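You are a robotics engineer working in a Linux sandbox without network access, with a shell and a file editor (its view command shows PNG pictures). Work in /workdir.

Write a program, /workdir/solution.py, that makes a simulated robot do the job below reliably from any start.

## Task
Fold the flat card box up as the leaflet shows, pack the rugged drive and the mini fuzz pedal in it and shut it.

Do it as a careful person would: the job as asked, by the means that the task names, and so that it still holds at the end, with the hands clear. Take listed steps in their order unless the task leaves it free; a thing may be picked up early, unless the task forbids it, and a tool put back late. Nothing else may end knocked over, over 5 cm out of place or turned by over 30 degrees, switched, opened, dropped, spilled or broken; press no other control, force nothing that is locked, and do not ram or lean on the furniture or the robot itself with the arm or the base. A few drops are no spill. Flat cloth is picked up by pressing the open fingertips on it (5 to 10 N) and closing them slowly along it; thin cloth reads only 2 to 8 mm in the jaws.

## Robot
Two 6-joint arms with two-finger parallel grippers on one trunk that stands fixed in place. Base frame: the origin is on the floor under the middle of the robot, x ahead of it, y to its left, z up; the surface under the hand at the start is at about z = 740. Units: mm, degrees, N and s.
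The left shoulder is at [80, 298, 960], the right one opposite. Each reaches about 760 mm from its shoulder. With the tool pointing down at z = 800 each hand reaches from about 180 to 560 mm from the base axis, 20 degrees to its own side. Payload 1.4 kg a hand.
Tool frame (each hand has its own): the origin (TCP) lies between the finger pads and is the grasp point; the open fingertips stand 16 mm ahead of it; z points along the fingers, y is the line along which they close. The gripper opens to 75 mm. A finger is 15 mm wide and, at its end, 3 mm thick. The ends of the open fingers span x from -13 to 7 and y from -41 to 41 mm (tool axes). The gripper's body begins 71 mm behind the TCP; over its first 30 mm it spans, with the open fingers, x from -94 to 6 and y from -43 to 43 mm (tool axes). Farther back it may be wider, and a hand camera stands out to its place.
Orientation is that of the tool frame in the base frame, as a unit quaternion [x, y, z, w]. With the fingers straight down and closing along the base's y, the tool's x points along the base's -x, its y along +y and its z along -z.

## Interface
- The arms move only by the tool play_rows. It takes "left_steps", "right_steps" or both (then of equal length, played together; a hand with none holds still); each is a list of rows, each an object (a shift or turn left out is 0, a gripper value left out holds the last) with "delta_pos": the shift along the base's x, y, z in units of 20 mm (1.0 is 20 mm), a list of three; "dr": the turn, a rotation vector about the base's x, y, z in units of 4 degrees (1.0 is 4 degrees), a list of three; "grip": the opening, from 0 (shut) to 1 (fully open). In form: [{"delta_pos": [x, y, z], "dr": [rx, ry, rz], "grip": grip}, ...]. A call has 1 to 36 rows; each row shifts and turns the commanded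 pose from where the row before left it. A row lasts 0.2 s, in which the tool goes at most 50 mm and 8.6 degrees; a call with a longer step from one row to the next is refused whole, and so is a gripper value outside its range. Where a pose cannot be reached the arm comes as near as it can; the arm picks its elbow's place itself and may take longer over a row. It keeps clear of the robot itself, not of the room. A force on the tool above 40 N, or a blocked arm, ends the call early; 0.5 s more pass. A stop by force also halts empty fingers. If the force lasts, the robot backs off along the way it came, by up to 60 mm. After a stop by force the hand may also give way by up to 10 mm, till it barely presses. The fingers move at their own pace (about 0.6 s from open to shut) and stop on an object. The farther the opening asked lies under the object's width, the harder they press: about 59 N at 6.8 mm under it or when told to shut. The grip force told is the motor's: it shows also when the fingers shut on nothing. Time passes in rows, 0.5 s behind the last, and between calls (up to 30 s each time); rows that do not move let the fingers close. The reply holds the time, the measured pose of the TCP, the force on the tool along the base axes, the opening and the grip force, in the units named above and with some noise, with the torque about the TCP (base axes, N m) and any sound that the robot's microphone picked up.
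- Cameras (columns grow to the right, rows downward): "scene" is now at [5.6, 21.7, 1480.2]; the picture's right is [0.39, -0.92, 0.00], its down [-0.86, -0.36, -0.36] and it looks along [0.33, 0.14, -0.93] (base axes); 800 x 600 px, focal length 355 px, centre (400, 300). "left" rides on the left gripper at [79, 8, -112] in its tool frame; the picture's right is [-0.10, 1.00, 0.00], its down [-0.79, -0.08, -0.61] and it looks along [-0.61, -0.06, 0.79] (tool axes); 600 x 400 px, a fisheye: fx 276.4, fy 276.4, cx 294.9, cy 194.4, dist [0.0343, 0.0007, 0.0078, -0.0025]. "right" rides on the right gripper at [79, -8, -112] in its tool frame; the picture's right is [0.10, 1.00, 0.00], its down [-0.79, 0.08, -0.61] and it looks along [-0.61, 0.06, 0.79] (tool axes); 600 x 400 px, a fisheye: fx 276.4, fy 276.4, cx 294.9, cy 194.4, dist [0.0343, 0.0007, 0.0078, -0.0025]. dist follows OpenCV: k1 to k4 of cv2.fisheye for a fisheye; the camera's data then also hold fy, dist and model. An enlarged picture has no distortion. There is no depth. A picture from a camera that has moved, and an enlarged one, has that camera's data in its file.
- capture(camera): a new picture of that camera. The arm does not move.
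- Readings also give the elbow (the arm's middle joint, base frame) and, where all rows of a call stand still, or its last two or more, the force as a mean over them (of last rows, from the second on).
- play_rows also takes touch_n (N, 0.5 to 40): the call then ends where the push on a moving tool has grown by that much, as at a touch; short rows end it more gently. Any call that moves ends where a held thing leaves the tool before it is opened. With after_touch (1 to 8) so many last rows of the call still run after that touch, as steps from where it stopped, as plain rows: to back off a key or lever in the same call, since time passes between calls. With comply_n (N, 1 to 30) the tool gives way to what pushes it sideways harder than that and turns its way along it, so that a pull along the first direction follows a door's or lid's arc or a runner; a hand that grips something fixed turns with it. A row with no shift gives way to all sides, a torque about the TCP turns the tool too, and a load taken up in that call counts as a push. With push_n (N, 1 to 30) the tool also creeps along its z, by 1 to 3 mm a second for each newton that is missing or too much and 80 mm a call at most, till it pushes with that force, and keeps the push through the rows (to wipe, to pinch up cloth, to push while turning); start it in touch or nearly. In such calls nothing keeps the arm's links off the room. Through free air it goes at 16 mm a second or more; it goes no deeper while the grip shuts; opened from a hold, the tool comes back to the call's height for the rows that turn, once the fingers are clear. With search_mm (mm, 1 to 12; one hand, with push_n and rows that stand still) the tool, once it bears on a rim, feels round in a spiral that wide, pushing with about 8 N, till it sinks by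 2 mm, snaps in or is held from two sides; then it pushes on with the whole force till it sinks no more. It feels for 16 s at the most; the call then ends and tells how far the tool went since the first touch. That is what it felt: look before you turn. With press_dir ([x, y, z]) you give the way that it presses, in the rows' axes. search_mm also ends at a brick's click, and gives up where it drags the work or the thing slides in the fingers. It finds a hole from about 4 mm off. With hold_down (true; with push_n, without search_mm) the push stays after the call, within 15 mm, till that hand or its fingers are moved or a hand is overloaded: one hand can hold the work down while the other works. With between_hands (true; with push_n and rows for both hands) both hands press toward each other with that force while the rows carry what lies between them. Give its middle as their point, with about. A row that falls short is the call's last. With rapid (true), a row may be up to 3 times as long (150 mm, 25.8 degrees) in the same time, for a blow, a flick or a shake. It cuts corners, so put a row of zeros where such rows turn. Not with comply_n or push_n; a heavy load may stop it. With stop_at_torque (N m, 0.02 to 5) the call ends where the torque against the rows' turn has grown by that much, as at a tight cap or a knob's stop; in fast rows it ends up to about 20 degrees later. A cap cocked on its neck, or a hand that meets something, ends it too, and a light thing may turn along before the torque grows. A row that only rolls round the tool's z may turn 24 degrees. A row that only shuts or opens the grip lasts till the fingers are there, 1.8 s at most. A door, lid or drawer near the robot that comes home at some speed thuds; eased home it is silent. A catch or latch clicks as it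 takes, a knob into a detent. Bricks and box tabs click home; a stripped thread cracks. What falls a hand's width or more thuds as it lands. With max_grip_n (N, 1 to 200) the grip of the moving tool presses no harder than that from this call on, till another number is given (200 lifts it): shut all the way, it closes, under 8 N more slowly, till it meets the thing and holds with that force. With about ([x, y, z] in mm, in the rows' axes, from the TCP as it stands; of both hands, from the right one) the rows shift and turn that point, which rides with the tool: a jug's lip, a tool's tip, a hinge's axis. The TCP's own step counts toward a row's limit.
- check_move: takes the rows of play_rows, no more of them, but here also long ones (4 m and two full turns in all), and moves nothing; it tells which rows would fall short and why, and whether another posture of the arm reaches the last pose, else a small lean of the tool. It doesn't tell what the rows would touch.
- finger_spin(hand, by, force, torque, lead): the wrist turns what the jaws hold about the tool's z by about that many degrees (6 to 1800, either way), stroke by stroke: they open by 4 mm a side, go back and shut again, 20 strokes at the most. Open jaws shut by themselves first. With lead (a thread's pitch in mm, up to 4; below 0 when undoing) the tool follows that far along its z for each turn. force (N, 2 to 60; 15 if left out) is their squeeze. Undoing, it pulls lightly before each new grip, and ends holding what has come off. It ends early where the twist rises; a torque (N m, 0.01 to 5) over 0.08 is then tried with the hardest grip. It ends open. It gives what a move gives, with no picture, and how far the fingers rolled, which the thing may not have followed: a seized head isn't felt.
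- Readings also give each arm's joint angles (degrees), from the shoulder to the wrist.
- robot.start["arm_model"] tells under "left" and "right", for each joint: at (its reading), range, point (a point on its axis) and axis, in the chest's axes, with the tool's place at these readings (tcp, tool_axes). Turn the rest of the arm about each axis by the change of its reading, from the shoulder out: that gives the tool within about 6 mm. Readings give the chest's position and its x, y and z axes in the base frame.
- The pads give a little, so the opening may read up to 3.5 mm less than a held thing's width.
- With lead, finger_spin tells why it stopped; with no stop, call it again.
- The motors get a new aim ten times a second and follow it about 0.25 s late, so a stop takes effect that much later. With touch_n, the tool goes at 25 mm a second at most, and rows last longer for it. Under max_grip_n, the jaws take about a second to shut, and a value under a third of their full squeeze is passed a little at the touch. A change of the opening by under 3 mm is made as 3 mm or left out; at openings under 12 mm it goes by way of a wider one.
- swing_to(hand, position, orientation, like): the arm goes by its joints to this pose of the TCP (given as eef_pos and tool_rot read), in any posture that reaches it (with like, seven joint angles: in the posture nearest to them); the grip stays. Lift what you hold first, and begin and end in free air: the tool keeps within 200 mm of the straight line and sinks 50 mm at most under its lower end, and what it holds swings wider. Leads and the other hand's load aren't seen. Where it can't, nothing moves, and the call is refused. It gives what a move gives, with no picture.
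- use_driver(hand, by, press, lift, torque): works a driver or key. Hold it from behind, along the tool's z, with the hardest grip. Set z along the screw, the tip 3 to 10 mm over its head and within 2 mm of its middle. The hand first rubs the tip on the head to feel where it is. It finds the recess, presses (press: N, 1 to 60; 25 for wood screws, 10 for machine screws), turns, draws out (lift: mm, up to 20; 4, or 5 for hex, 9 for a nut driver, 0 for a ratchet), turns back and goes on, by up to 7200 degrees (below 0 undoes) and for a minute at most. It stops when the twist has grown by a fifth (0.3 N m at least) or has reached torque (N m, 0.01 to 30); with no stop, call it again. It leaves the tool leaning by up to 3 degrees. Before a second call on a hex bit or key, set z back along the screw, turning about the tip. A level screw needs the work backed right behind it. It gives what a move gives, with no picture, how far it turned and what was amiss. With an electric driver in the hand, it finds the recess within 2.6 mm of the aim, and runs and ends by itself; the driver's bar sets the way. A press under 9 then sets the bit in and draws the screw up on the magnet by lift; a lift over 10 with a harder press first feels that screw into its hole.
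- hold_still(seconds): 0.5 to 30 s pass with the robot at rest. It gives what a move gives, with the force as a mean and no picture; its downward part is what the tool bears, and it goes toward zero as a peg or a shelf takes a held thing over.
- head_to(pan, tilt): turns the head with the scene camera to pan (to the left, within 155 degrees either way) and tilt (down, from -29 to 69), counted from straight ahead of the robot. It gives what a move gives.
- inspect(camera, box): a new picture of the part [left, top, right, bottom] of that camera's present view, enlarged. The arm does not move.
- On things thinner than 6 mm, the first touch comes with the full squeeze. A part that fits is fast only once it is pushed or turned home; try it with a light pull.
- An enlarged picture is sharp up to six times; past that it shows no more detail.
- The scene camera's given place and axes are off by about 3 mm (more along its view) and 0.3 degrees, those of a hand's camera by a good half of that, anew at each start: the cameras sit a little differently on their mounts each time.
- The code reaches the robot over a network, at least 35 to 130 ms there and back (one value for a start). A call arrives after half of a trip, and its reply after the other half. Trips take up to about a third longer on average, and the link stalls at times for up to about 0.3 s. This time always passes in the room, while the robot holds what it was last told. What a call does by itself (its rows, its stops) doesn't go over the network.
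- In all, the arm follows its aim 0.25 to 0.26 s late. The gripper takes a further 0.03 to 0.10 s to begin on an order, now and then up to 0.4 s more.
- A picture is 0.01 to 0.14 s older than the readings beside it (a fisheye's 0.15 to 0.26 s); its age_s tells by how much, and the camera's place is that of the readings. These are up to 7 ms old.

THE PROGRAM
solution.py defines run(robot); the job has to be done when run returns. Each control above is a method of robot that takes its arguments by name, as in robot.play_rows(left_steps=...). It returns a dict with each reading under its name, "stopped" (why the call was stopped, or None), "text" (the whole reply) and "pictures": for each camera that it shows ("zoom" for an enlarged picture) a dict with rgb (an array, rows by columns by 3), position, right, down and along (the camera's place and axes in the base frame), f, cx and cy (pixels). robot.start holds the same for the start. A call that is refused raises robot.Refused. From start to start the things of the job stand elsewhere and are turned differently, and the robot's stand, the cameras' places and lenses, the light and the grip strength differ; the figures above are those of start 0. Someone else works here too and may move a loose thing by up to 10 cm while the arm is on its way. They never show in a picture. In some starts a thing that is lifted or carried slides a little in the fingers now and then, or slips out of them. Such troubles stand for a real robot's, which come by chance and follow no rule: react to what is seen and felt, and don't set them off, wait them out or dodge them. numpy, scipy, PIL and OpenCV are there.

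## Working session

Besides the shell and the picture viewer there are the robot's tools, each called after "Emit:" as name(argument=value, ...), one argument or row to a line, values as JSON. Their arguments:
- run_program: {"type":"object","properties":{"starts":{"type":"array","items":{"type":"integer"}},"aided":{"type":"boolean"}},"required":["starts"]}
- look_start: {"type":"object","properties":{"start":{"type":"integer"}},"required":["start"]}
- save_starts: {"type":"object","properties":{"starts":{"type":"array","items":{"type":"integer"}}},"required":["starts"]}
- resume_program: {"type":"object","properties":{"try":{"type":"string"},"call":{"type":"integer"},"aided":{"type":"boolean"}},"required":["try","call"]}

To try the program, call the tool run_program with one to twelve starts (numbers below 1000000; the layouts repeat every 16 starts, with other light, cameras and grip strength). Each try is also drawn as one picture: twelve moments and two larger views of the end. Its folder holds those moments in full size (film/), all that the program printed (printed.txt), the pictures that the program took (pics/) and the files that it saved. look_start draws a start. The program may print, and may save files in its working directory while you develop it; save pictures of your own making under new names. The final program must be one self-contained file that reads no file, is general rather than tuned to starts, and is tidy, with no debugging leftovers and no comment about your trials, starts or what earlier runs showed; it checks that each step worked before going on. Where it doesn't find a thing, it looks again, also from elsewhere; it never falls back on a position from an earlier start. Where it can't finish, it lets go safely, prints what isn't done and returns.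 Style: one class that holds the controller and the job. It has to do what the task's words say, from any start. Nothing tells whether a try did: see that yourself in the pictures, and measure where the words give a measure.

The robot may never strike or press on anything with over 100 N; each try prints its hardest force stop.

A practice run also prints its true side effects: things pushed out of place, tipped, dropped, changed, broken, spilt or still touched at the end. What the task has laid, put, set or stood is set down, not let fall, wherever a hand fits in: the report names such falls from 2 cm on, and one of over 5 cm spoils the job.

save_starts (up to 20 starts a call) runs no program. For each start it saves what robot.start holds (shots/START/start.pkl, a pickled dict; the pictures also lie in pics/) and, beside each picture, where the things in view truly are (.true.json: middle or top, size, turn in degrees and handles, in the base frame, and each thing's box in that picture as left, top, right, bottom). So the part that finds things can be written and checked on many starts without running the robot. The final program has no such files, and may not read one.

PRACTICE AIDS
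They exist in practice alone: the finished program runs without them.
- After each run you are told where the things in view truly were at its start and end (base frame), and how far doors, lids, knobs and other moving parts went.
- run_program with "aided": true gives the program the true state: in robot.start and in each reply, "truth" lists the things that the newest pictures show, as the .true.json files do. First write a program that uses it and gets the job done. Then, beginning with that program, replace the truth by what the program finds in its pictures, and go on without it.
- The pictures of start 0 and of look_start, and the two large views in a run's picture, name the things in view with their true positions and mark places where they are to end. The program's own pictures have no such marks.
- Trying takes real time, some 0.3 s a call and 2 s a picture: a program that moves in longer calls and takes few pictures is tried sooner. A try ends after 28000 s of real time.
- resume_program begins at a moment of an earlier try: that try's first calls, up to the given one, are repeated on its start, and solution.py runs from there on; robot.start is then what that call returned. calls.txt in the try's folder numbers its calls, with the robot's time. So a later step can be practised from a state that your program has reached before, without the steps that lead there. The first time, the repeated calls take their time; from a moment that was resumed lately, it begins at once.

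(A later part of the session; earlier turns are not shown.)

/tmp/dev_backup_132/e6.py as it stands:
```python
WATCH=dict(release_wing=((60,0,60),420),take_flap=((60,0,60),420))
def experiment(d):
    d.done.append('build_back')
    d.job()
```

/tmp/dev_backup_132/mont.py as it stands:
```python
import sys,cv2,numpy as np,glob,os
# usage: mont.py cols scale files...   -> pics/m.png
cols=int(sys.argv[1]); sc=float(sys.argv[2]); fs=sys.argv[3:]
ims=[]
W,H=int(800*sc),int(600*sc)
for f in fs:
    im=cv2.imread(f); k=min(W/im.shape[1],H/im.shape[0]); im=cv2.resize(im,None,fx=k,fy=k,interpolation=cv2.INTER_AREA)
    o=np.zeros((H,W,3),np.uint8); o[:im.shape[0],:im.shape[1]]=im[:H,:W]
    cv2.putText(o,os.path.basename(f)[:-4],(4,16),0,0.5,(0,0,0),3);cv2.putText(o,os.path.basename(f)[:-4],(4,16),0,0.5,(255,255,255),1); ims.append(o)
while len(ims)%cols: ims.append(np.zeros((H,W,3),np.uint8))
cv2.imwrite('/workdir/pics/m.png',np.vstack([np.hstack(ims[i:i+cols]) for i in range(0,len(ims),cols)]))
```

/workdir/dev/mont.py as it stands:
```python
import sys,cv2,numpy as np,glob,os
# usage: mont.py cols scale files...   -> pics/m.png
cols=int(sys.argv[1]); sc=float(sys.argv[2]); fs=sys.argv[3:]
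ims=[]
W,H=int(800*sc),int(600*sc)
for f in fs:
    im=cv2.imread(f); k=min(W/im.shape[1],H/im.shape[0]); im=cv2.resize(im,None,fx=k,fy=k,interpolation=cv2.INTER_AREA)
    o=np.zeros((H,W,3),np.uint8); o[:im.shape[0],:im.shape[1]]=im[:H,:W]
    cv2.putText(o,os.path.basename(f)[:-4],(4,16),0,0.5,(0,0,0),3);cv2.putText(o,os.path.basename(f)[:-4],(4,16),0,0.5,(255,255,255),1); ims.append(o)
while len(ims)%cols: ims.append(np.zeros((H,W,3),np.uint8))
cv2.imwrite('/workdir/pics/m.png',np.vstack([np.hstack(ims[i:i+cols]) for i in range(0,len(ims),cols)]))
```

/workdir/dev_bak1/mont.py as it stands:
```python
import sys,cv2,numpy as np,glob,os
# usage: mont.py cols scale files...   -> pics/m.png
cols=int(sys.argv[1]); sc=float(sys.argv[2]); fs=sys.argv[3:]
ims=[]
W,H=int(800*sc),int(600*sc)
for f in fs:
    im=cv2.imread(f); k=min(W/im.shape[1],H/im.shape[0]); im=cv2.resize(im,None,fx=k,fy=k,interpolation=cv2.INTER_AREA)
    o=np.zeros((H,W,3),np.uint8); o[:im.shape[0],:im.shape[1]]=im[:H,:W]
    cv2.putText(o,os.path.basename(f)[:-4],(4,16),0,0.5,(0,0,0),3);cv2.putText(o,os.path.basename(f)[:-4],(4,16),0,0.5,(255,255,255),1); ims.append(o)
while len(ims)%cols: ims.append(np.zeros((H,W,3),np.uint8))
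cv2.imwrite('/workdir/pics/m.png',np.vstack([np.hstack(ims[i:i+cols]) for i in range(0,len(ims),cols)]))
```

```bash
cd /workdir && ls runs/141_start1034/pics | tr '\n' ' ' | cut -c1-3000; echo; ls runs/141_start1034/film; cat runs/141_start1034/printed.txt | cut -c1-300; cat dev/c_take.py
```

```text
000_left.json 000_left.png 000_right.json 000_right.png 000_scene.json 000_scene.png 003_scene.json 003_scene.png 004_zoom.json 004_zoom.png 005_scene.json 005_scene.png 006_zoom.json 006_zoom.png 007_scene.json 007_scene.png 008_zoom.json 008_zoom.png 009_zoom.json 009_zoom.png 013_left.json 013_left.png 016_left.json 016_left.png 020_left.json 020_left.png 024_left.json 024_left.png 026_zoom.json 026_zoom.png 030_right.json 030_right.png 034_right.json 034_right.png 037_right.json 037_right.png 041_right.json 041_right.png 044_zoom.json 044_zoom.png 045_scene.json 045_scene.png 046_zoom.json 046_zoom.png 047_scene.json 047_scene.png 048_zoom.json 048_zoom.png 049_scene.json 049_scene.png 050_zoom.json 050_zoom.png 054_right.json 054_right.png 058_scene.json 058_scene.png 059_zoom.json 059_zoom.png 060_scene.json 060_scene.png 061_zoom.json 061_zoom.png 062_scene.json 062_scene.png 063_zoom.json 063_zoom.png 067_right.json 067_right.png 083_scene.json 083_scene.png 084_zoom.json 084_zoom.png 085_scene.json 085_scene.png 086_zoom.json 086_zoom.png 087_scene.json 087_scene.png 088_zoom.json 088_zoom.png 096_scene.json 096_scene.png 097_zoom.json 097_zoom.png 098_scene.json 098_scene.png 099_zoom.json 099_zoom.png 100_scene.json 100_scene.png 101_zoom.json 101_zoom.png 105_left.json 105_left.png 130_scene.json 130_scene.png 131_zoom.json 131_zoom.png 132_scene.json 132_scene.png 133_zoom.json 133_zoom.png 134_scene.json 134_scene.png 135_zoom.json 135_zoom.png 157_scene.json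 157_scene.png 158_zoom.json 158_zoom.png 159_scene.json 159_scene.png 160_zoom.json 160_zoom.png 161_scene.json 161_scene.png 162_zoom.json 162_zoom.png 176_scene.json 176_scene.png 177_zoom.json 177_zoom.png 178_scene.json 178_scene.png 179_zoom.json 179_zoom.png 180_scene.json 180_scene.png 181_zoom.json 181_zoom.png 192_scene.json 192_scene.png 193_zoom.json 193_zoom.png 194_scene.json 194_scene.png 195_zoom.json 195_zoom.png 196_scene.json 196_scene.png 197_zoom.json 197_zoom.png 200_left.json 200_left.png 203_left.json 203_left.png 207_left.json 207_left.png 210_left.json 210_left.png 213_left.json 213_left.png 216_left.json 216_left.png 219_zoom.json 219_zoom.png 222_right.json 222_right.png 225_right.json 225_right.png 229_right.json 229_right.png 232_right.json 232_right.png 235_right.json 235_right.png 238_right.json 238_right.png 241_zoom.json 241_zoom.png 242_scene.json 242_scene.png 243_zoom.json 243_zoom.png 244_scene.json 244_scene.png 245_zoom.json 245_zoom.png 246_scene.json 246_scene.png 247_zoom.json 247_zoom.png 260_zoom.json 260_zoom.png 261_zoom.json 261_zoom.png 262_zoom.json 262_zoom.png 263_scene.json 263_scene.png 264_zoom.json 264_zoom.png 265_scene.json 265_scene.png 266_zoom.json 266_zoom.png 267_scene.json 267_scene.png 268_zoom.json 268_zoom.png 280_zoom.json 280_zoom.png 307_zoom.json 307_zoom.png 308_zoom.json 308_zoom.png 309_scene.json 309_scene.png 310_zoom.json 310_zoom.png 311_scene.json 311_scene.png 312_zoom.json 312_zoom.png 313_scene.jso

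00_0s.png
01_136s.png
02_254s.png
03_422s.png
04_501s.png
05_604s.png
06_727s.png
07_906s.png
08_1021s.png
09_1159s.png
10_1225s.png
11_1338s.png
packing the drive: stopped in row 3 (left hand): the force on the tool passed its limit at 40 N (the readings are from after the stop); the commanded pose is now the measured one
packing the drive: stopped in row 3 (left hand): the force on the tool passed its limit at 40 N (the readings are from after the stop); the commanded pose is now the measured one
withdrawing the left hand: stopped in row 1 (left hand): the force on the tool passed its limit at 40 N (the readings are from after the stop); the commanded pose is now the measured one
packing the drive: stopped in row 1 (left hand): the force on the tool passed its limit at 40 N (the readings are from after the stop); the commanded pose is now the measured one
withdrawing the left hand: stopped in row 2 (left hand): the force on the tool passed its limit at 40 N (the readings are from after the stop); the commanded pose is now the measured one
The box is folded, packed and shut.

    # ---- the two items

    def grasp(self, pose, pitch, up=0.0, gap=0):
        """The waypoint for holding an item that lies at this pose."""
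        return dict(at=placed(pose, [pitch / 8, 0, 5 + up]), axes=lean(pitch, pose[2], pose[2]), gap=gap)

    def grasp_cost(self, hand, pose, pitch, margin=3):
        """How near the hand's bulge, flanks and camera come to other things; infinite out of reach."""
        for up in (0, 62):
            at, axes, _ = self.grasp(pose, pitch, up).values()
            if not self.reaches(hand, at, axes, margin) or body_gap(at, axes, 75) <= 2 * margin:
                return np.inf
        camera = ry(-pitch) @ [-79, 0, 128]
        *bulge, behind = sample(self.room, on_map(placed(pose, [*product((35, 65), (-50, 0, 50), [0]), camera])))
        hull = hand_hull(*self.grasp(pose, pitch, 0, 75).values())
        low = hull[:, 2] - HAND_HULL[:, 3] < TABLE + 80
        flank = (sample(self.berth, on_map(hull[low])) - HAND_HULL[low, 3]).min()
        return (4 * max(12 - min(bulge), 0) + 3 * max(8 - flank, 0)
                + max(25 - behind, 0) * np.clip(112 - camera[2], 0, 15) / 10)

    def grasps(self, name):
        """The ways to take an item, as cost, hand, pose and pitch, the best first."""
        ways = []
        for hand, flip, pitch in product(HANDS, (0, 180), range(-4, 41, 4)):
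            pose = self.items[name] + [0, 0, flip]
            across = SIGN[hand] * (self.bench[1] - pose[1]) > 0
            cost = self.grasp_cost(hand, pose, pitch) + abs(pitch - 12) + 15 * across
            descent = [self.grasp(pose, pitch, up) for up in (62, 0)]
            if cost < 90 and (pose[0] > 320 or self.clears_robot(hand, descent)):
                ways.append((cost, hand, pose, pitch))
        return sorted(ways, key=lambda way: way[0])

    def legs(self, poses, pitch, low):
        """The waypoints for carrying an item through these poses: low over open table, else over the things."""
        points, last = [], None
        for start, goal in zip(poses, poses[1:]):
            height = low if sample(self.room, on_map(np.linspace(start, goal, 20)[2:])).min() > 48 else OVER_THINGS
            points += [self.grasp(pose, pitch, height) for pose in (start, goal)[height == last:]]
            last = height
        return points

    def carry(self, name, hand, start, pitch, way, height, floor=0):
        """Take an item along the way's poses and set it down at the last; tells whether it got there."""
        def facing(pose):
            bearing = self.bearing(hand, pose)
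            return np.r_[pose[:2], bearing + wrap(pose[2] - bearing)]

        def held():
            return abs(self.width(hand) - ITEMS[name][1]) < 4 and self.now[hand + '_finger_force'] > 10

        def set_down(pose, level):
            self.go(hand, **self.grasp(pose, pitch, level + 8), speed=40, within=2)
            self.move(20, **{hand: [self.grasp(pose, pitch, level - 1), dict(seconds=0.4),
                                    dict(gap=ITEMS[name][1] + 14), dict(seconds=0.6)]})
            self.rise(hand, 65)
        self.travel(**{hand: self.grasp(start, pitch, 62, 75)})
        seen = self.sight_item(name, self.hand_view(hand), start, 130)
        change = self.items[name] - start
        change[2] = wrap(change[2], 180)
        if not seen or abs(change).max() > 12:
            return False
        start = facing(start + change)
        self.go(hand, **self.grasp(start, pitch, 32, 75), within=3)
        self.move(40, 25, True, **{hand: self.grasp(start, pitch, 0, 75)})
        self.move(**{hand: [self.grasp(start, pitch), dict(seconds=0.6)]})
        if not held():
            return False
        try:
            self.move(100, 35, True, True, **{hand: self.legs([start, *way], pitch, height)})
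            if held():
                self.go(hand, **self.grasp(way[-1], pitch, height - 4), within=3)
        except RuntimeError:
            self.travel(**{hand: self.grasp(start, pitch, OVER_THINGS)})
            set_down(start, 0)
            raise
        if not held():
            return False
        set_down(way[-1], floor)
        self.items[name] = way[-1]
        return True

    def room_for(self, name):
        """How much room an item has at each place of the table."""
        others = covered([self.item_area(other) for other in ITEMS if other != name]
                         + [placed(self.box, corners) for corners in box_solids(self.folds).values()])
        return np.min([self.room, distances(~others), MAP[..., 0] - self.edge + 35], 0)

    def slide(self, name):
        """Slide an item that no hand can grasp to a handier place, with the fingertips on its middle."""
        def cost(goal):
            return (max(self.stretch(hand, goal) - 440, 0) + max(self.stretch(OTHER[hand], goal) - 500, 0) / 3
                    + max(300 - goal[0], 0) + 2 * max(55 - sample(room, on_map(goal[None]))[0], 0))
        self.slides[name] += 1
        at, room = placed(self.items[name], [0, 0, ITEMS[name][2] + 2]), self.room_for(name)
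        hand = 'left' if at[1] > 0 else 'right'
        goal = min((at + rz(heading) @ [far, 0, 0] for heading in range(0, 360, 15) for far in (35, 70)), key=cost)
        axes = self.leaning(hand, [at, at + 50 * UP, goal], 10)
        if axes is None or goal[0] < self.edge + 30:
            raise RuntimeError(f'the {name} is out of reach')
        self.note('slide', at, goal, cost(goal))
        self.travel(**{hand: dict(at=at + 50 * UP, axes=axes, gap=0)})
        self.go(hand, at + 8 * UP, axes, within=4)
        pull = 3.5 * (goal - at) / np.linalg.norm(goal - at) - 6 * UP
        self.move(30, **{hand: [dict(at=at, push=-6 * UP), dict(push=pull), dict(at=goal), dict(push=-2 * UP)]})

    def blank_way(self):
        """The poses through which the blank slides to the bench."""
        change = self.bench - self.box
        return np.linspace(self.box, self.bench, int(max(np.linalg.norm(change[:2]) / 20, abs(change[2]) / 8)) + 2)

    def work_area(self):
        hull = np.concatenate(list(box_solids({}).values()))
        return covered([placed(self.bench, ELBOW_ROOM)] + [placed(pose, hull) for pose in self.blank_way()], 5)

    def in_the_way(self, name):
        return bool((covered([self.item_area(name)]) & self.work_area()).any())

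    def free_places(self, name, hand):
        """The places beside the work area where this hand could lay an item, as cost and pose, the best first."""
        room = np.minimum(self.room_for(name), distances(~self.work_area()) + 6)
        places = []
        for x, y, _ in MAP[::3, ::3][room[::3, ::3] > 50]:
            stretch = self.stretch(hand, (x, y))
            if SIGN[hand] * (y - self.bench[1]) < 0 or not 150 < stretch < 600 or x < 250:
                continue
            way = np.linspace(self.items[name][:2], (x, y), 30)
            blocked = np.mean(sample(self.room, on_map(way)) < 3)
            cost = (np.linalg.norm(way[-1] - way[0]) * (0.05 + 0.4 * blocked)
                    + max(stretch - 470, 0) / 4 + max(285 - x, 0))
            for swing in range(-60, 61, 20):
                pose = np.array([x, y, self.bearing(hand, (x, y)) + swing])
                least = sample(room, on_map(placed(pose, [[-25, 0, 0], [25, 0, 0]]))).min()
                if least > 48:
                    places.append((cost + 3 * max(58 - least, 0) + abs(swing) / 10, pose))
        return sorted(places, key=lambda place: place[0])[:150]

    def set_aside(self, name):
        """Carry an item out of the work area; where every way is tight, first slide it to a handier place."""
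        def tightness(goal):
            return 3 * max(self.grasp_cost(hand, goal, angle, 6) for angle in {pitch, max(pitch, 12)})
        places = {hand: self.free_places(name, hand) for hand in HANDS}
        least, plan = 120 + 40 * self.slides[name]**2, None
        for cost, hand, start, pitch in self.grasps(name):
            for more, goal in places[hand]:
                total = cost + more + (tightness(goal) if cost + more < least else 0)
                if total < least:
                    least, plan = total, (hand, start, pitch, [goal])
        self.note('aside', name, least, plan)
        if plan:
            self.carry(name, *plan, 42)
        else:
            self.slide(name)

    def is_packed(self, name):
        return bool((abs(self.in_box(self.item_area(name))[:, :2] - [5, 0]) < [57, 76]).all())

    def pack(self, name):
        goal = np.r_[self.on_box(5, {'drive': 31, 'pedal': -38}[name])[:2], self.box[2]]
        plans = [grasp for grasp in self.grasps(name) if self.grasp_cost(grasp[1], goal, grasp[3]) < np.inf]
        if not plans:
            self.slide(name)
            return
        hand, start, pitch = plans[0][1:]
        self.note('pack', name, plans[0][0], hand, start, pitch)
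        beside = np.r_[self.on_box(-15, SIGN[hand] * 150)[:2], self.box[2]]
        if self.carry(name, hand, start, pitch, [beside, goal], 54, CARD):
            self.move(80, **{hand: self.grasp(beside, pitch, 70, 75)})
```

```bash
cd /workdir && ls runs/141_start1034/pics/*.png | xargs -n1 basename | awk -F_ '$1>=675 && $1<=760' | tr '\n' ' '; python3 dev/mont.py 3 1 runs/141_start1034/pics/{684_left,696_left,708_left,720_left}.png runs/141_start1034/pics/{681_zoom,693_zoom}.png
```

```text
679_zoom.png 680_scene.png 681_zoom.png 684_left.png 691_zoom.png 692_scene.png 693_zoom.png 696_left.png 703_zoom.png 704_scene.png 705_zoom.png 708_left.png 715_zoom.png 716_scene.png 717_zoom.png 720_left.png 724_zoom.png 725_scene.png 726_zoom.png 729_left.png 745_zoom.png 746_scene.png 747_zoom.png 748_scene.png 749_zoom.png 752_right.png 
```

View /workdir/pics/m.png

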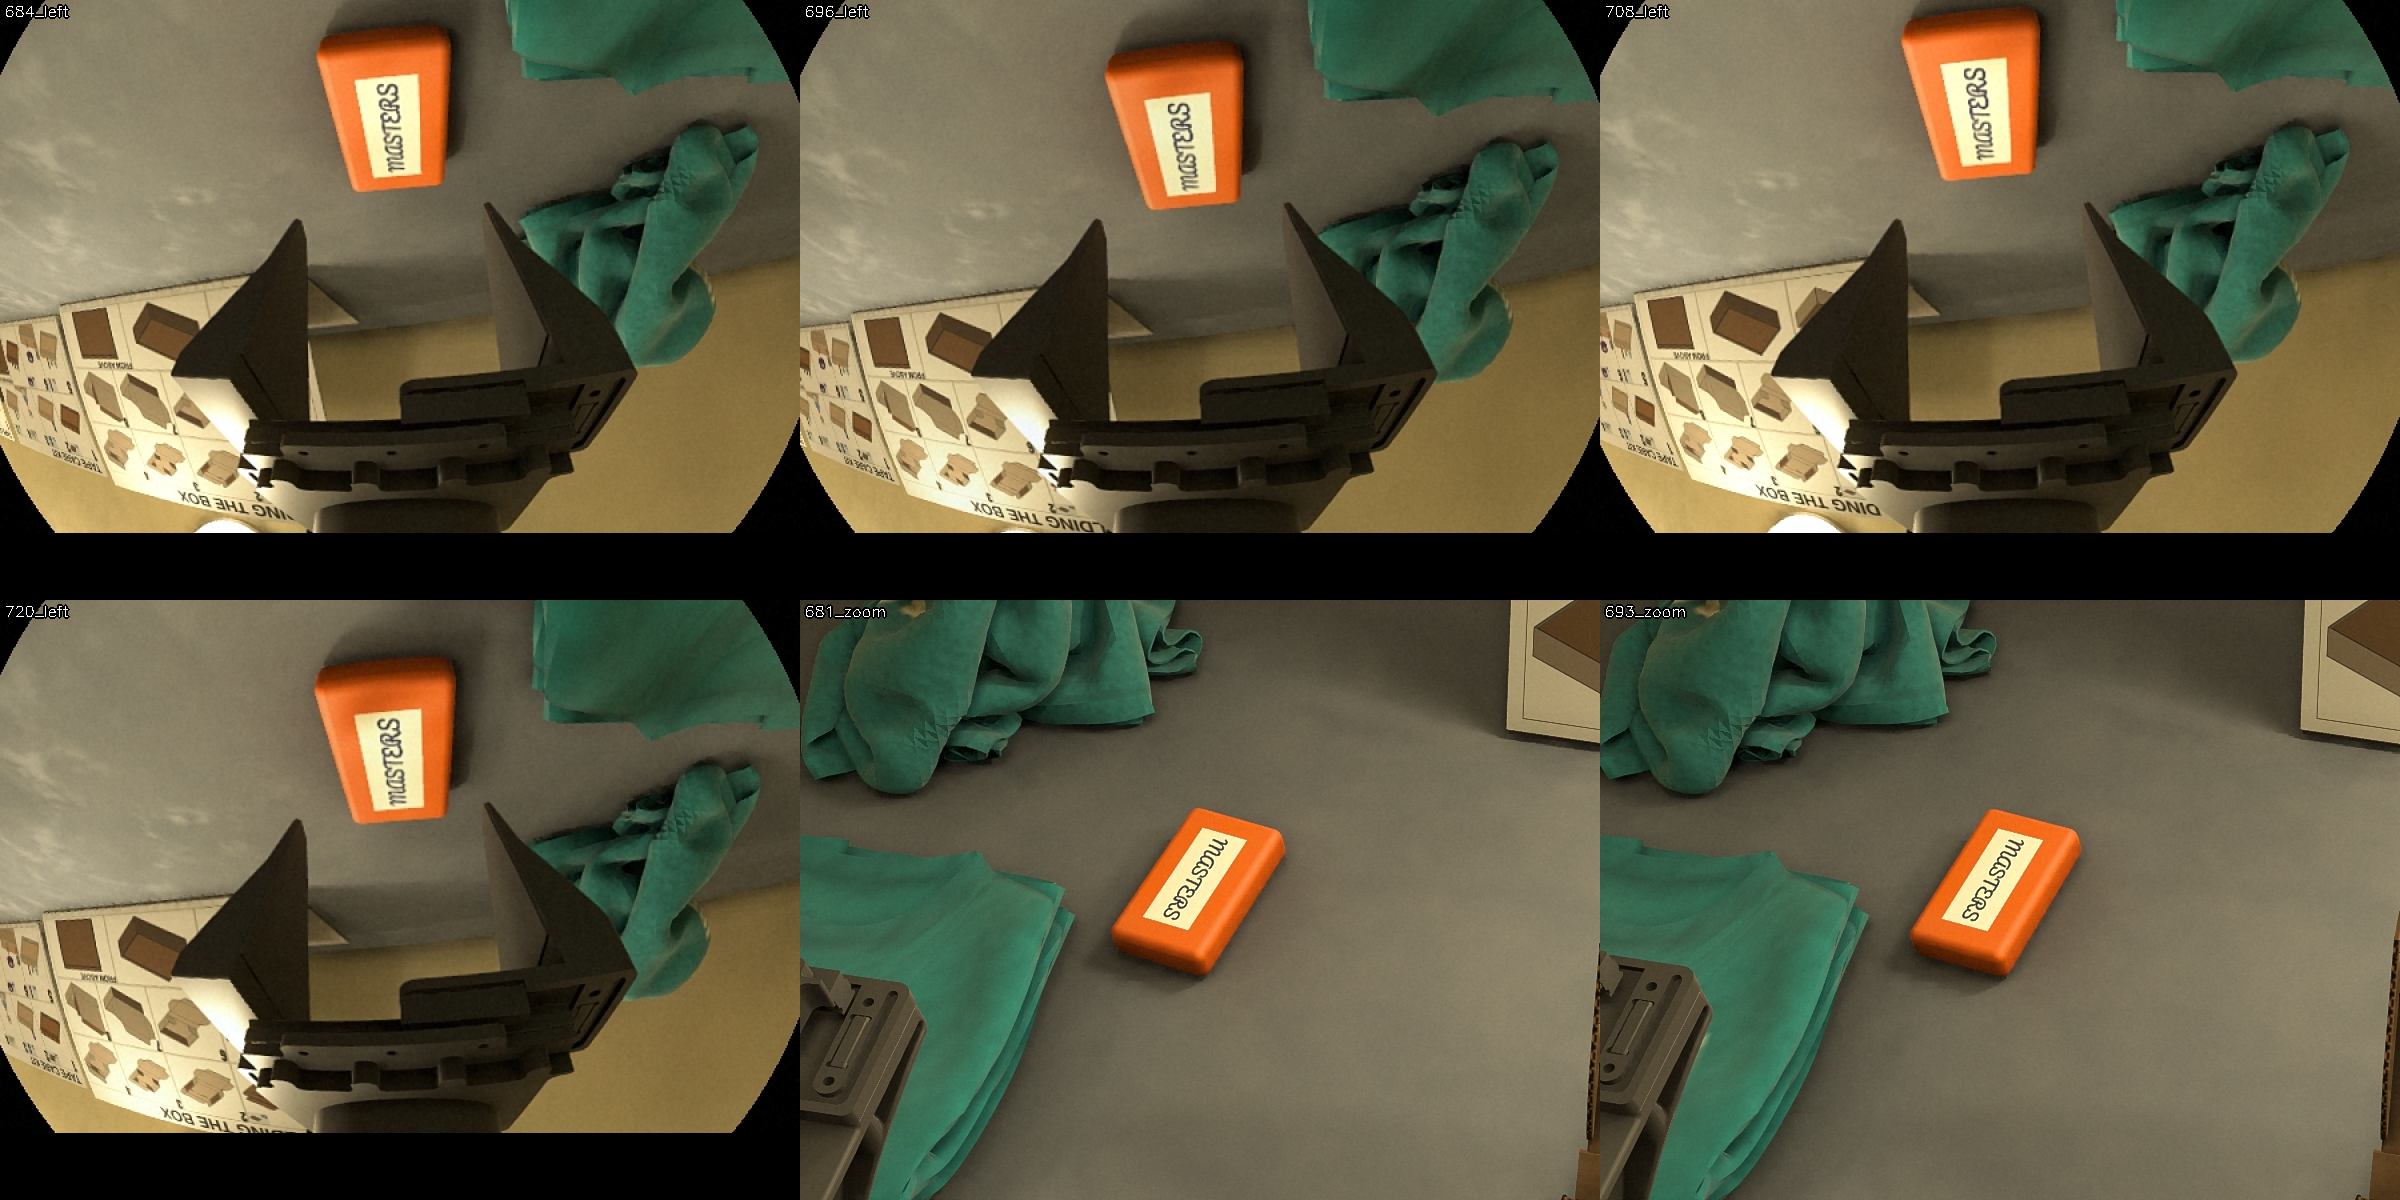

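View /workdir/runs/141_start1034/film/09_1159s.png

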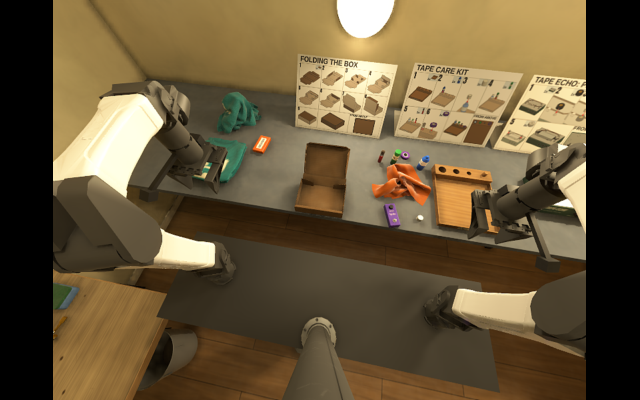

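```bash
cd /workdir && cat dev/c_ctrl.py && cat dev/e6.py && cat dev/mk.py && cat runs/141_start1034/pics/684_left.json runs/141_start1034/pics/696_left.json runs/141_start1034/pics/708_left.json runs/141_start1034/pics/720_left.json runs/141_start1034/pics/729_left.json | tr -d ' \n' | cut -c1-3000
```

```text
class BoxPacker:
    """The controller for the two soft arms and their cameras, and the job that they do."""

    def __init__(self, robot):
        self.robot = robot
        self.now = robot.start
        self.clicks = 0
        self.aim = {hand: self.read_pose(hand) for hand in HANDS}
        self.opening = {hand: 75.0 for hand in HANDS}
        self.push = {hand: np.zeros(3) for hand in HANDS}
        self.planned, self.commanded, self.sent = {}, {}, {}
        self.way = {hand: np.zeros(6) for hand in HANDS}
        self.drag = {hand: np.ones(6) for hand in HANDS}
        self.doubt = {hand: np.diag([0.3] * 3 + [0.01] * 3 + [0.1**2] * 6) for hand in HANDS}
        self.eased = {hand: True for hand in HANDS}
        self.errors = {hand: np.zeros(15) for hand in HANDS}
        self.sightings = {hand: [] for hand in HANDS}
        self.scene_shift = np.zeros(3)
        self.overview = self.box = self.bench = self.room = self.berth = self.edge = None
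        self.items = {}
        self.slides = {name: 0 for name in ITEMS}
        self.folds = {name: 0.0 for name in PANELS if name != 'floor'}

    # ---- readings

    def call(self, name, **arguments):
        reply = getattr(self.robot, name)(**arguments)
        if 'left_eef_pos' in reply:
            self.now = reply
        self.clicks += reply['text'].count('click')
        return reply

    def read_pose(self, hand):
        return np.array(self.now[hand + '_eef_pos']), Rotation.from_quat(self.now[hand + '_tool_rot']).as_matrix()

    def joints(self, hand):
        told = np.delete(self.now[hand + '_joint angles'], 2)
        fine = inverse(hand, *self.read_pose(hand))
        return fine if np.all(abs(fine - told) < 1) else told

    def true_tcp(self, hand, q, way, errors):
        tcp, axes = forward(hand, q + errors[:6] - BACKLASH * way)
        return tcp + errors[6:9], axes

    def tip(self, hand):
        """Where the point between the fingertips truly is, and the tool's axes."""
        tcp, axes = self.true_tcp(hand, self.joints(hand), self.way[hand], self.errors[hand])
        return tcp + axes @ TCP_TO_TIP, axes

    def joints_for(self, hand, tip, axes):
        errors = self.errors[hand]
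        return inverse(hand, tip - axes @ TCP_TO_TIP - errors[6:9], axes) - errors[:6]

    def reaches(self, hand, tip, axes, margin=3):
        q = self.joints_for(hand, tip, axes)
        return bool(np.all(q > JOINT_LOW + margin) and np.all(q < JOINT_HIGH - margin) and q[2] > 22 + 2 * margin
                    and body_gap(tip, axes) > 2 * margin)

    def clears_robot(self, hand, points):
        """Ask whether the open hand keeps clear of the robot through these waypoints, with some mm to spare."""
        poses = [self.aim[hand]] + [forward(hand, self.joints_for(hand, point['at'] - [7, 0, 0], point['axes']))
                                    for point in points]
        rows = [dict(delta_pos=((at - last) / 20).tolist(), dr=(turn_of(axes @ old.T) / 4).tolist(), grip=1)
                for (last, old), (at, axes) in zip(poses, poses[1:])]
        return 'fall short' not in self.call('check_move', **{hand + '_steps': rows})['text']

    def bearing(self, hand, at):
        return atand(at[1] - SIGN[hand] * 300, at[0] - 60)

    def stretch(self, hand, at):
        return np.hypot(at[1] - SIGN[hand] * 300, at[0] - 60)

    def leaning(self, hand, points, least=0):
        """The tool leaning along the arm just enough to reach all these points."""
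        bearing = self.bearing(hand, np.mean(points, 0))
        for tilt in range(least, 51, 5):
            axes = lean(tilt, bearing, bearing)
            if all(self.reaches(hand, point, axes, 7) for point in points):
                return axes
        return None

    def stretched(self, hand, at, axes):
        """The tool's axes, leant a little along the arm if the point is otherwise just too far."""
        for tilt in range(9):
            leant = turn(rz(self.bearing(hand, at)) @ [0, -tilt, 0]) @ axes
            if self.joints_for(hand, at, leant)[2] > JOINT_LOW[2] + 4:
                return leant
        return axes

    # ---- motion

    def lead(self, hand, q, way, push):
        """How far each joint's command must lie ahead of it to overcome its friction and to give the push."""
        ahead = friction(q) * self.drag[hand] * way
        if push.any():
            ahead += np.degrees(np.degrees(jacobian(hand, q).T @ push) / 1000 / STIFFNESS)
        return ahead

    def learn(self, hand, wanted, way):
        """Kalman update of the commanded pose and the joints' friction from where a free move ended."""
        q = self.joints(hand)
        tcp, axes = forward(hand, q)
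        ahead = [forward(hand, q + step) for step in 0.01 * np.eye(6)]
        rates = np.array([np.r_[at - tcp, turn_of(turned @ axes.T)] for at, turned in ahead]).T / 0.01
        slid = abs(way) == 1
        model = np.c_[np.linalg.inv(rates), -np.diag(friction(q) * way)][slid]
        noise = np.diag(np.array([0.12, 0.2, 0.25, 0.3, 0.2, 0.2])[slid]**2)
        gain = self.doubt[hand] @ model.T @ np.linalg.inv(model @ self.doubt[hand] @ model.T + noise)
        change = gain @ np.clip(q - wanted, -2.5, 2.5)[slid]
        self.doubt[hand] -= gain @ model @ self.doubt[hand]
        self.aim[hand] = self.aim[hand][0] + change[:3], turn(change[3:6]) @ self.aim[hand][1]
        self.drag[hand] += change[6:]

    def move(self, speed=40, spin=25, free=False, by_joints=False, squeeze=200, **paths):
        """Take the hands through their waypoints together; speed and spin are in mm and degrees a second.

        A waypoint holds any of: at (fingertip), axes, gap (opening, mm) and push (force, N)."""
        paths = {hand: path if isinstance(path, list) else [path] for hand, path in paths.items()}
        state, track = {}, {hand: [] for hand in paths}
        for hand in paths:
            at, axes = self.planned[hand][:2] if self.push[hand].any() else self.tip(hand)
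            state[hand] = dict(at=at, axes=axes, gap=self.opening[hand], push=self.push[hand])
        for k in range(max(map(len, paths.values()))):
            goals = {hand: {**state[hand], **(path[k] if k < len(path) else {})} for hand, path in paths.items()}
            seconds = 0
            for hand, goal in goals.items():
                goal['axes'] = self.stretched(hand, goal['at'], goal['axes'])
                seconds = max(seconds, np.linalg.norm(goal['at'] - state[hand]['at']) / speed, goal.pop('seconds', 0),
                              np.linalg.norm(turn_of(goal['axes'] @ state[hand]['axes'].T)) / spin,
                              abs(goal['gap'] - state[hand]['gap']) / 100,
                              np.linalg.norm(goal['push'] - state[hand]['push']) / 25)
            count = max(1, int(np.ceil(seconds / 0.2 - 0.2)))
            for hand, goal in goals.items():
                old = state[hand]
                swing = turn_of(goal['axes'] @ old['axes'].T)
                ends = [self.joints_for(hand, end['at'], end['axes']) for end in (old, goal)]
                for part in np.arange(1, count + 1) / count:
                    at, gap, push = (old[key] + part * (goal[key] - old[key]) for key in ('at', 'gap', 'push'))
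                    q = (ends[0] + part * (ends[1] - ends[0]) if by_joints
                         else self.joints_for(hand, at, turn(part * swing) @ old['axes']))
                    if not (np.all(q > JOINT_LOW - 2) and np.all(q < JOINT_HIGH + 2)):
                        raise RuntimeError(f'the {hand} hand does not reach {np.round(at)} {q}')
                    track[hand].append((q, gap, push))
            state = goals
        for steps in track.values():
            steps += steps[-1:] * (2 if speed > 80 else 1 if free else 0)
        try:
            self.play(track, free, squeeze)
        except RuntimeError:
            self.push = {hand: np.zeros(3) for hand in HANDS}
            raise
        for hand, goal in state.items():
            self.planned[hand] = goal['at'], goal['axes'], track[hand][-1][0]
            if len({gap for _, gap, _ in track[hand][-3:]}) == 1:
                self.await_fingers(hand)

    def await_fingers(self, hand):
        """Wait while the fingers are neither at their opening nor pressing on anything."""
        for _ in range(4):
            if abs(self.width(hand) - self.opening[hand]) > 4 and self.now[hand + '_finger_force'] < 1:
                self.note('AWAIT', hand, self.width(hand), self.opening[hand])
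                self.call('hold_still', seconds=0.5)

    def play(self, track, free, squeeze):
        """Send joint tracks as rows, each joint led by its friction. An idle arm is eased into its friction."""
        commands, ends = {}, {}
        count = max(map(len, track.values()))
        for hand in HANDS:
            q = self.joints(hand)
            if hand in track:
                slack, way = self.way[hand], np.zeros(6)
                last = q - BACKLASH * slack
                if self.push[hand].any():
                    last, way = self.planned[hand][2], slack * (not self.eased[hand])
                commands[hand] = []
                for q, gap, push in track[hand]:
                    way, slack = (np.clip(old + (q - last) / 0.08, -1, 1) for old in (way, slack))
                    last, motor = q, q + BACKLASH * slack
                    commands[hand].append((motor + self.lead(hand, q, way, push), gap))
                ends[hand] = motor, way
                self.way[hand], self.push[hand], self.eased[hand] = slack, push, False
            elif not self.eased[hand]:
                commands[hand] = [(q + self.lead(hand, q, np.zeros(6), self.push[hand]), self.opening[hand])] * count
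                self.eased[hand] = True
        self.commanded.update({hand: commands[hand][-1] for hand in commands})
        if self.send(commands, squeeze, 0 if free else 2) and free:
            for hand in ends:
                self.learn(hand, *ends[hand])

    def rows_for(self, commands):
        """The rows that take the commanded poses through these joint angles, and which command each row serves."""
        rows, served = {hand: [] for hand in commands}, []
        for k, together in enumerate(zip(*commands.values())):
            steps = {}
            for hand, (q, gap) in zip(commands, together):
                tcp, axes = forward(hand, np.clip(q, JOINT_LOW + 0.5, JOINT_HIGH - 0.5))
                while body_gap(tcp + axes @ TCP_TO_TIP, axes, max(gap, self.opening[hand])) < 5:
                    tcp[0] += 1
                steps[hand] = tcp - self.aim[hand][0], turn_of(axes @ self.aim[hand][1].T), gap
                self.aim[hand] = tcp, axes
            parts = 1 + int(max(max(np.linalg.norm(shift) / 49, np.linalg.norm(swing) / 8.5)
                                for shift, swing, _ in steps.values()))
            for hand, (shift, swing, gap) in steps.items():
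                row = dict(delta_pos=(shift / parts / 20).tolist(), dr=(swing / parts / 4).tolist())
                if gap != self.sent.get(hand):
                    row['grip'] = float(np.clip(gap / 75, 0, 1))
                    self.opening[hand] = self.sent[hand] = gap
                rows[hand] += [row] * parts
            served += [k] * parts
        return rows, served

    def send(self, commands, squeeze, jolts):
        """Play joint commands, going on after so many stops by force; tells whether all went as commanded."""
        rows, served = self.rows_for(commands)
        whole = True
        for first in range(0, len(served), 36):
            reply = self.call('play_rows', max_grip_n=squeeze,
                              **{hand + '_steps': rows[hand][first:first + 36] for hand in rows})
            if reply['stopped']:
                for hand in HANDS:
                    self.aim[hand], self.eased[hand] = self.read_pose(hand), False
                    self.doubt[hand] += np.diag([30.0] * 3 + [1.0] * 3 + [0] * 6)
                self.sent = {}
                # Card that gives way in the jaws also counts as a lost thing; callers check their grip themselves.
                jolts -= 'left the tool' not in reply['stopped']
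                if jolts < 0:
                    raise RuntimeError(reply['stopped'])
                row = re.search(r'row (\d+)', reply['stopped'])
                done = served[min(first + (int(row[1]) if row else 36), len(served)) - 1]
                rest = {hand: commands.get(hand, [self.commanded[hand]] * (served[-1] + 1))[done:] for hand in HANDS}
                for hand, steps in rest.items():
                    steps[:0] = [(q, steps[0][1]) for q in np.linspace(self.joints(hand), steps[0][0], 5)[1:-1]]
                self.send(rest, squeeze, jolts)
                return False
            for hand in rows:
                self.doubt[hand] += np.diag([0.15] * 3 + [0.001] * 3 + [0] * 6)
                if hand + ' hand out of reach' in reply['text']:
                    self.anchor(hand)
                    whole = False
        return whole

    def anchor(self, hand):
        """After rows that fell short the commanded pose is unknown: command the present one outright."""
        tcp, axes = self.aim[hand] = self.read_pose(hand)
        self.eased[hand], self.sent = False, {}
        try:
            self.call('swing_to', hand=hand, position=tcp.tolist(), like=list(self.now[hand + '_joint angles']),
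                      orientation=Rotation.from_matrix(axes).as_quat().tolist())
        except self.robot.Refused:
            self.doubt[hand] += np.diag([100.0] * 3 + [9.0] * 3 + [0] * 6)

    def go(self, hand, at, axes, gap=None, speed=60, spin=30, by_joints=False, within=None, push=None):
        """Move through free air; with within, correct until the fingertip is that near."""
        point = dict(at=np.asarray(at, float), axes=axes, gap=self.opening[hand] if gap is None else gap,
                     push=np.zeros(3))
        self.move(speed, spin, True, by_joints, **{hand: dict(point)})
        for _ in range(3 if within else 0):
            if np.linalg.norm(self.tip(hand)[0] - at) < within:
                break
            self.move(speed, spin, True, **{hand: dict(point, seconds=0.4)})

    def follow(self, hand, points, within=3.5, most=6, speed=20):
        """Go through waypoints against a load, pushing up to most N harder where the fingertip stays behind."""
        extra = 0
        for point in points:
            way = point.pop('way', point['push'])
            way = way / np.linalg.norm(way)
            for _ in range(4):
                self.move(speed, **{hand: dict(point, push=point['push'] + extra * way)})
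                lack = (point['at'] + FLEX * self.push[hand] - self.tip(hand)[0]) @ way
                extra = np.clip(extra + np.clip(0.2 * lack, -1.5, 1.5), 0.5 - point['push'] @ way, most)
                if lack < within:
                    break

    def travel(self, **spots):
        self.move(150, 40, True, True, **spots)

    def rise(self, hand, height=85):
        """Take the push off and go straight up, drawing in as far as the arm's reach needs."""
        at, axes = self.tip(hand)
        above = np.r_[at[:2], max(at[2], TABLE + height)]
        for _ in range(20):
            if not self.joints_for(hand, above, axes)[2] > 24:
                above -= rz(self.bearing(hand, at)) @ [5, 0, 0]
        self.move(80, 25, **{hand: [dict(at=at, axes=axes, push=0 * UP), dict(at=above)]})

    def width(self, hand):
        return self.now[hand + '_gripper_width']

    def park(self, *hands):
        self.move(200, 40, True, True, **{hand: dict(at=PARKED[hand], axes=DOWN) for hand in hands})

    def let_go(self, hand):
        """Open the jaws, and draw them off a panel that they held."""
        at, axes = self.tip(hand)
        path = [dict(gap=min(self.width(hand) + 35, 75)), dict(seconds=0.4)]
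        if self.width(hand) < 12 and self.reaches(hand, at - 45 * axes[:, 2], axes, 0):
            path.append(dict(at=at - 45 * axes[:, 2], push=0 * UP))
        if 1 < self.width(hand) < 70:
            self.move(**{hand: path})

    def withdraw(self):
        """Let go, rise clear and take both hands out of the head's view; a hand that is stopped tries again higher."""
        for height in (110, 150, 190):
            busy = [hand for hand in HANDS if np.linalg.norm(self.tip(hand)[0] - PARKED[hand]) > 60]
            for hand in sorted(busy, key=lambda name: -self.push[name][2]):
                try:
                    self.let_go(hand)
                    self.rise(hand, height)
                    self.park(hand)
                except (RuntimeError, self.robot.Refused) as trouble:
                    print(f'withdrawing the {hand} hand: {trouble}')

    # ---- the box's frame

    def on_box(self, x, y, z=0.0):
        return placed(self.box, [x, y, z])

    def in_box(self, point):
        return unplaced(self.box, point)

    def fingertip(self, hand, finger):
        at, axes = self.tip(hand)
        return self.in_box(at + finger * self.width(hand) / 2 * axes[:, 1])

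    def spot(self, at, axes, gap=0, finger=0, push=(0, 0, 0), **more):
        """A waypoint from the box's frame; finger +1 or -1 puts that one of the open fingers at the point."""
        axes = rz(self.box[2]) @ axes
        return dict(at=self.on_box(*at) - finger * gap / 2 * axes[:, 1], axes=axes, gap=gap,
                    push=rz(self.box[2]) @ push, **more)

def experiment(d):
    d.job('build_back')
# mk.py experiment.py [run mark] : builds solution.py; prints the call number to resume from
import sys,pickle,base64,glob,zlib
src=''.join(open(f).read() for f in sorted(glob.glob('/workdir/dev/[a-z]_*.py')))
st=''
if len(sys.argv)>2:
    n,s=pickle.load(open(glob.glob(f'/workdir/runs/{sys.argv[2]}*')[0]+'/states.pkl','rb'))[sys.argv[3]]; st=base64.b64encode(zlib.compress(s)).decode(); print('resume call',n)
open('/workdir/solution.py','w').write(src+f'\nSTATE={st!r}\nVERBOSE=True\n'+open(sys.argv[1]).read())
# offline dry run: perfect tracking, no pictures
import os,numpy as np
if not os.environ.get('NODRY'):
  os.chdir('/tmp'); G={}; exec(compile(open('/workdir/solution.py').read(),'sol','exec'),G); H=G['HANDS']
  now={h+k:v for h in H for k,v in (('_eef_pos',[300,G['SIGN'][h]*300,1000]),('_tool_rot',[0,1,0,0]),('_gripper_width',2.2),('_finger_force',0),('_ft_force',[0,0,0]),('_wrist_torque',[0,0,0]))}; now.update(t=0,stopped=None,text='')
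  class R: start=now; Refused=KeyError
  class Dry(G['Dev']):
    def joints(s,h): return s.planned[h][2] if h in s.planned else np.array([0,10,80,85,90,0.])
    def call(s,*a,**k): return now
    def look(s,*a,**k): pass
    cheat=snap=anchor=sight_item=see_lid=see_sides=find_box=find_item=check_grip=job=look
    def mark(s,n): s.last=n
    def note(s,*a): pass
    def tell(s,*a): return ''
    def play(s,track,*a):
        import traceback; fr=[f for f in traceback.extract_stack() if f.filename=='sol' and f.name not in('move','travel','follow','go')][-1]; w=(fr.name,fr.lineno)
        c=s.clear(track)
        if (c[0][0]<8 or c[1][0]<-5) and (w,0) not in said: said.add((w,0)); print('DRY clear',c,w)
        for h in track:
            s.push[h],s.opening[h]=track[h][-1][2],track[h][-1][1]
            for q,g,_ in track[h]:
                t,A=s.true_tcp(h,q,0,s.errors[h]); t=t+A@G['TCP_TO_TIP']
                if 'SWEEP' in G: G['SWEEP'].append((fr.name,h,t,A,g))
                if not s.reaches(h,t,A,2) and (w,1) not in said: said.add((w,1)); print('DRY reach',h,w,q.round(),t.round())
        return now
  said=set(); G['VERBOSE']=False
  try: G['experiment'](Dry(R))
  except Exception as e:
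    import traceback; print('DRY EXC',[(f.name,f.lineno) for f in traceback.extract_tb(e.__traceback__)][1:],repr(e))
{"position":[530.0,436.3,888.2],"right":[0.2989,0.9502,0.0886],"down":[0.3403,-0.1929,0.9204],"along":[0.8916,-0.2449,-0.381],"f":276.4,"cx":294.9,"cy":194.4,"fy":276.4,"dist":[0.0343,0.0007,0.0078,-0.0025],"model":"fisheye","age_s":0.253}{"position":[529.0,435.6,880.0],"right":[0.2817,0.9554,0.0884],"down":[0.354,-0.1891,0.916],"along":[0.8918,-0.2267,-0.3914],"f":276.4,"cx":294.9,"cy":194.4,"fy":276.4,"dist":[0.0343,0.0007,0.0078,-0.0025],"model":"fisheye","age_s":0.239}{"position":[534.5,428.4,888.3],"right":[0.2362,0.9672,0.0932],"down":[0.3261,-0.1692,0.9301],"along":[0.9154,-0.1893,-0.3554],"f":276.4,"cx":294.9,"cy":194.4,"fy":276.4,"dist":[0.0343,0.0007,0.0078,-0.0025],"model":"fisheye","age_s":0.247}{"position":[534.7,429.0,883.9],"right":[0.2476,0.9647,0.0902],"down":[0.3361,-0.1729,0.9258],"along":[0.9087,-0.1989,-0.367],"f":276.4,"cx":294.9,"cy":194.4,"fy":276.4,"dist":[0.0343,0.0007,0.0078,-0.0025],"model":"fisheye","age_s":0.232}{"position":[526.9,425.7,886.0],"right":[0.2541,0.964,0.0785],"down":[0.3654,-0.1708,0.9151],"along":[0.8955,-0.2038,-0.3956],"f":276.4,"cx":294.9,"cy":194.4,"fy":276.4,"dist":[0.0343,0.0007,0.0078,-0.0025],"model":"fisheye","age_s":0.25}
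```

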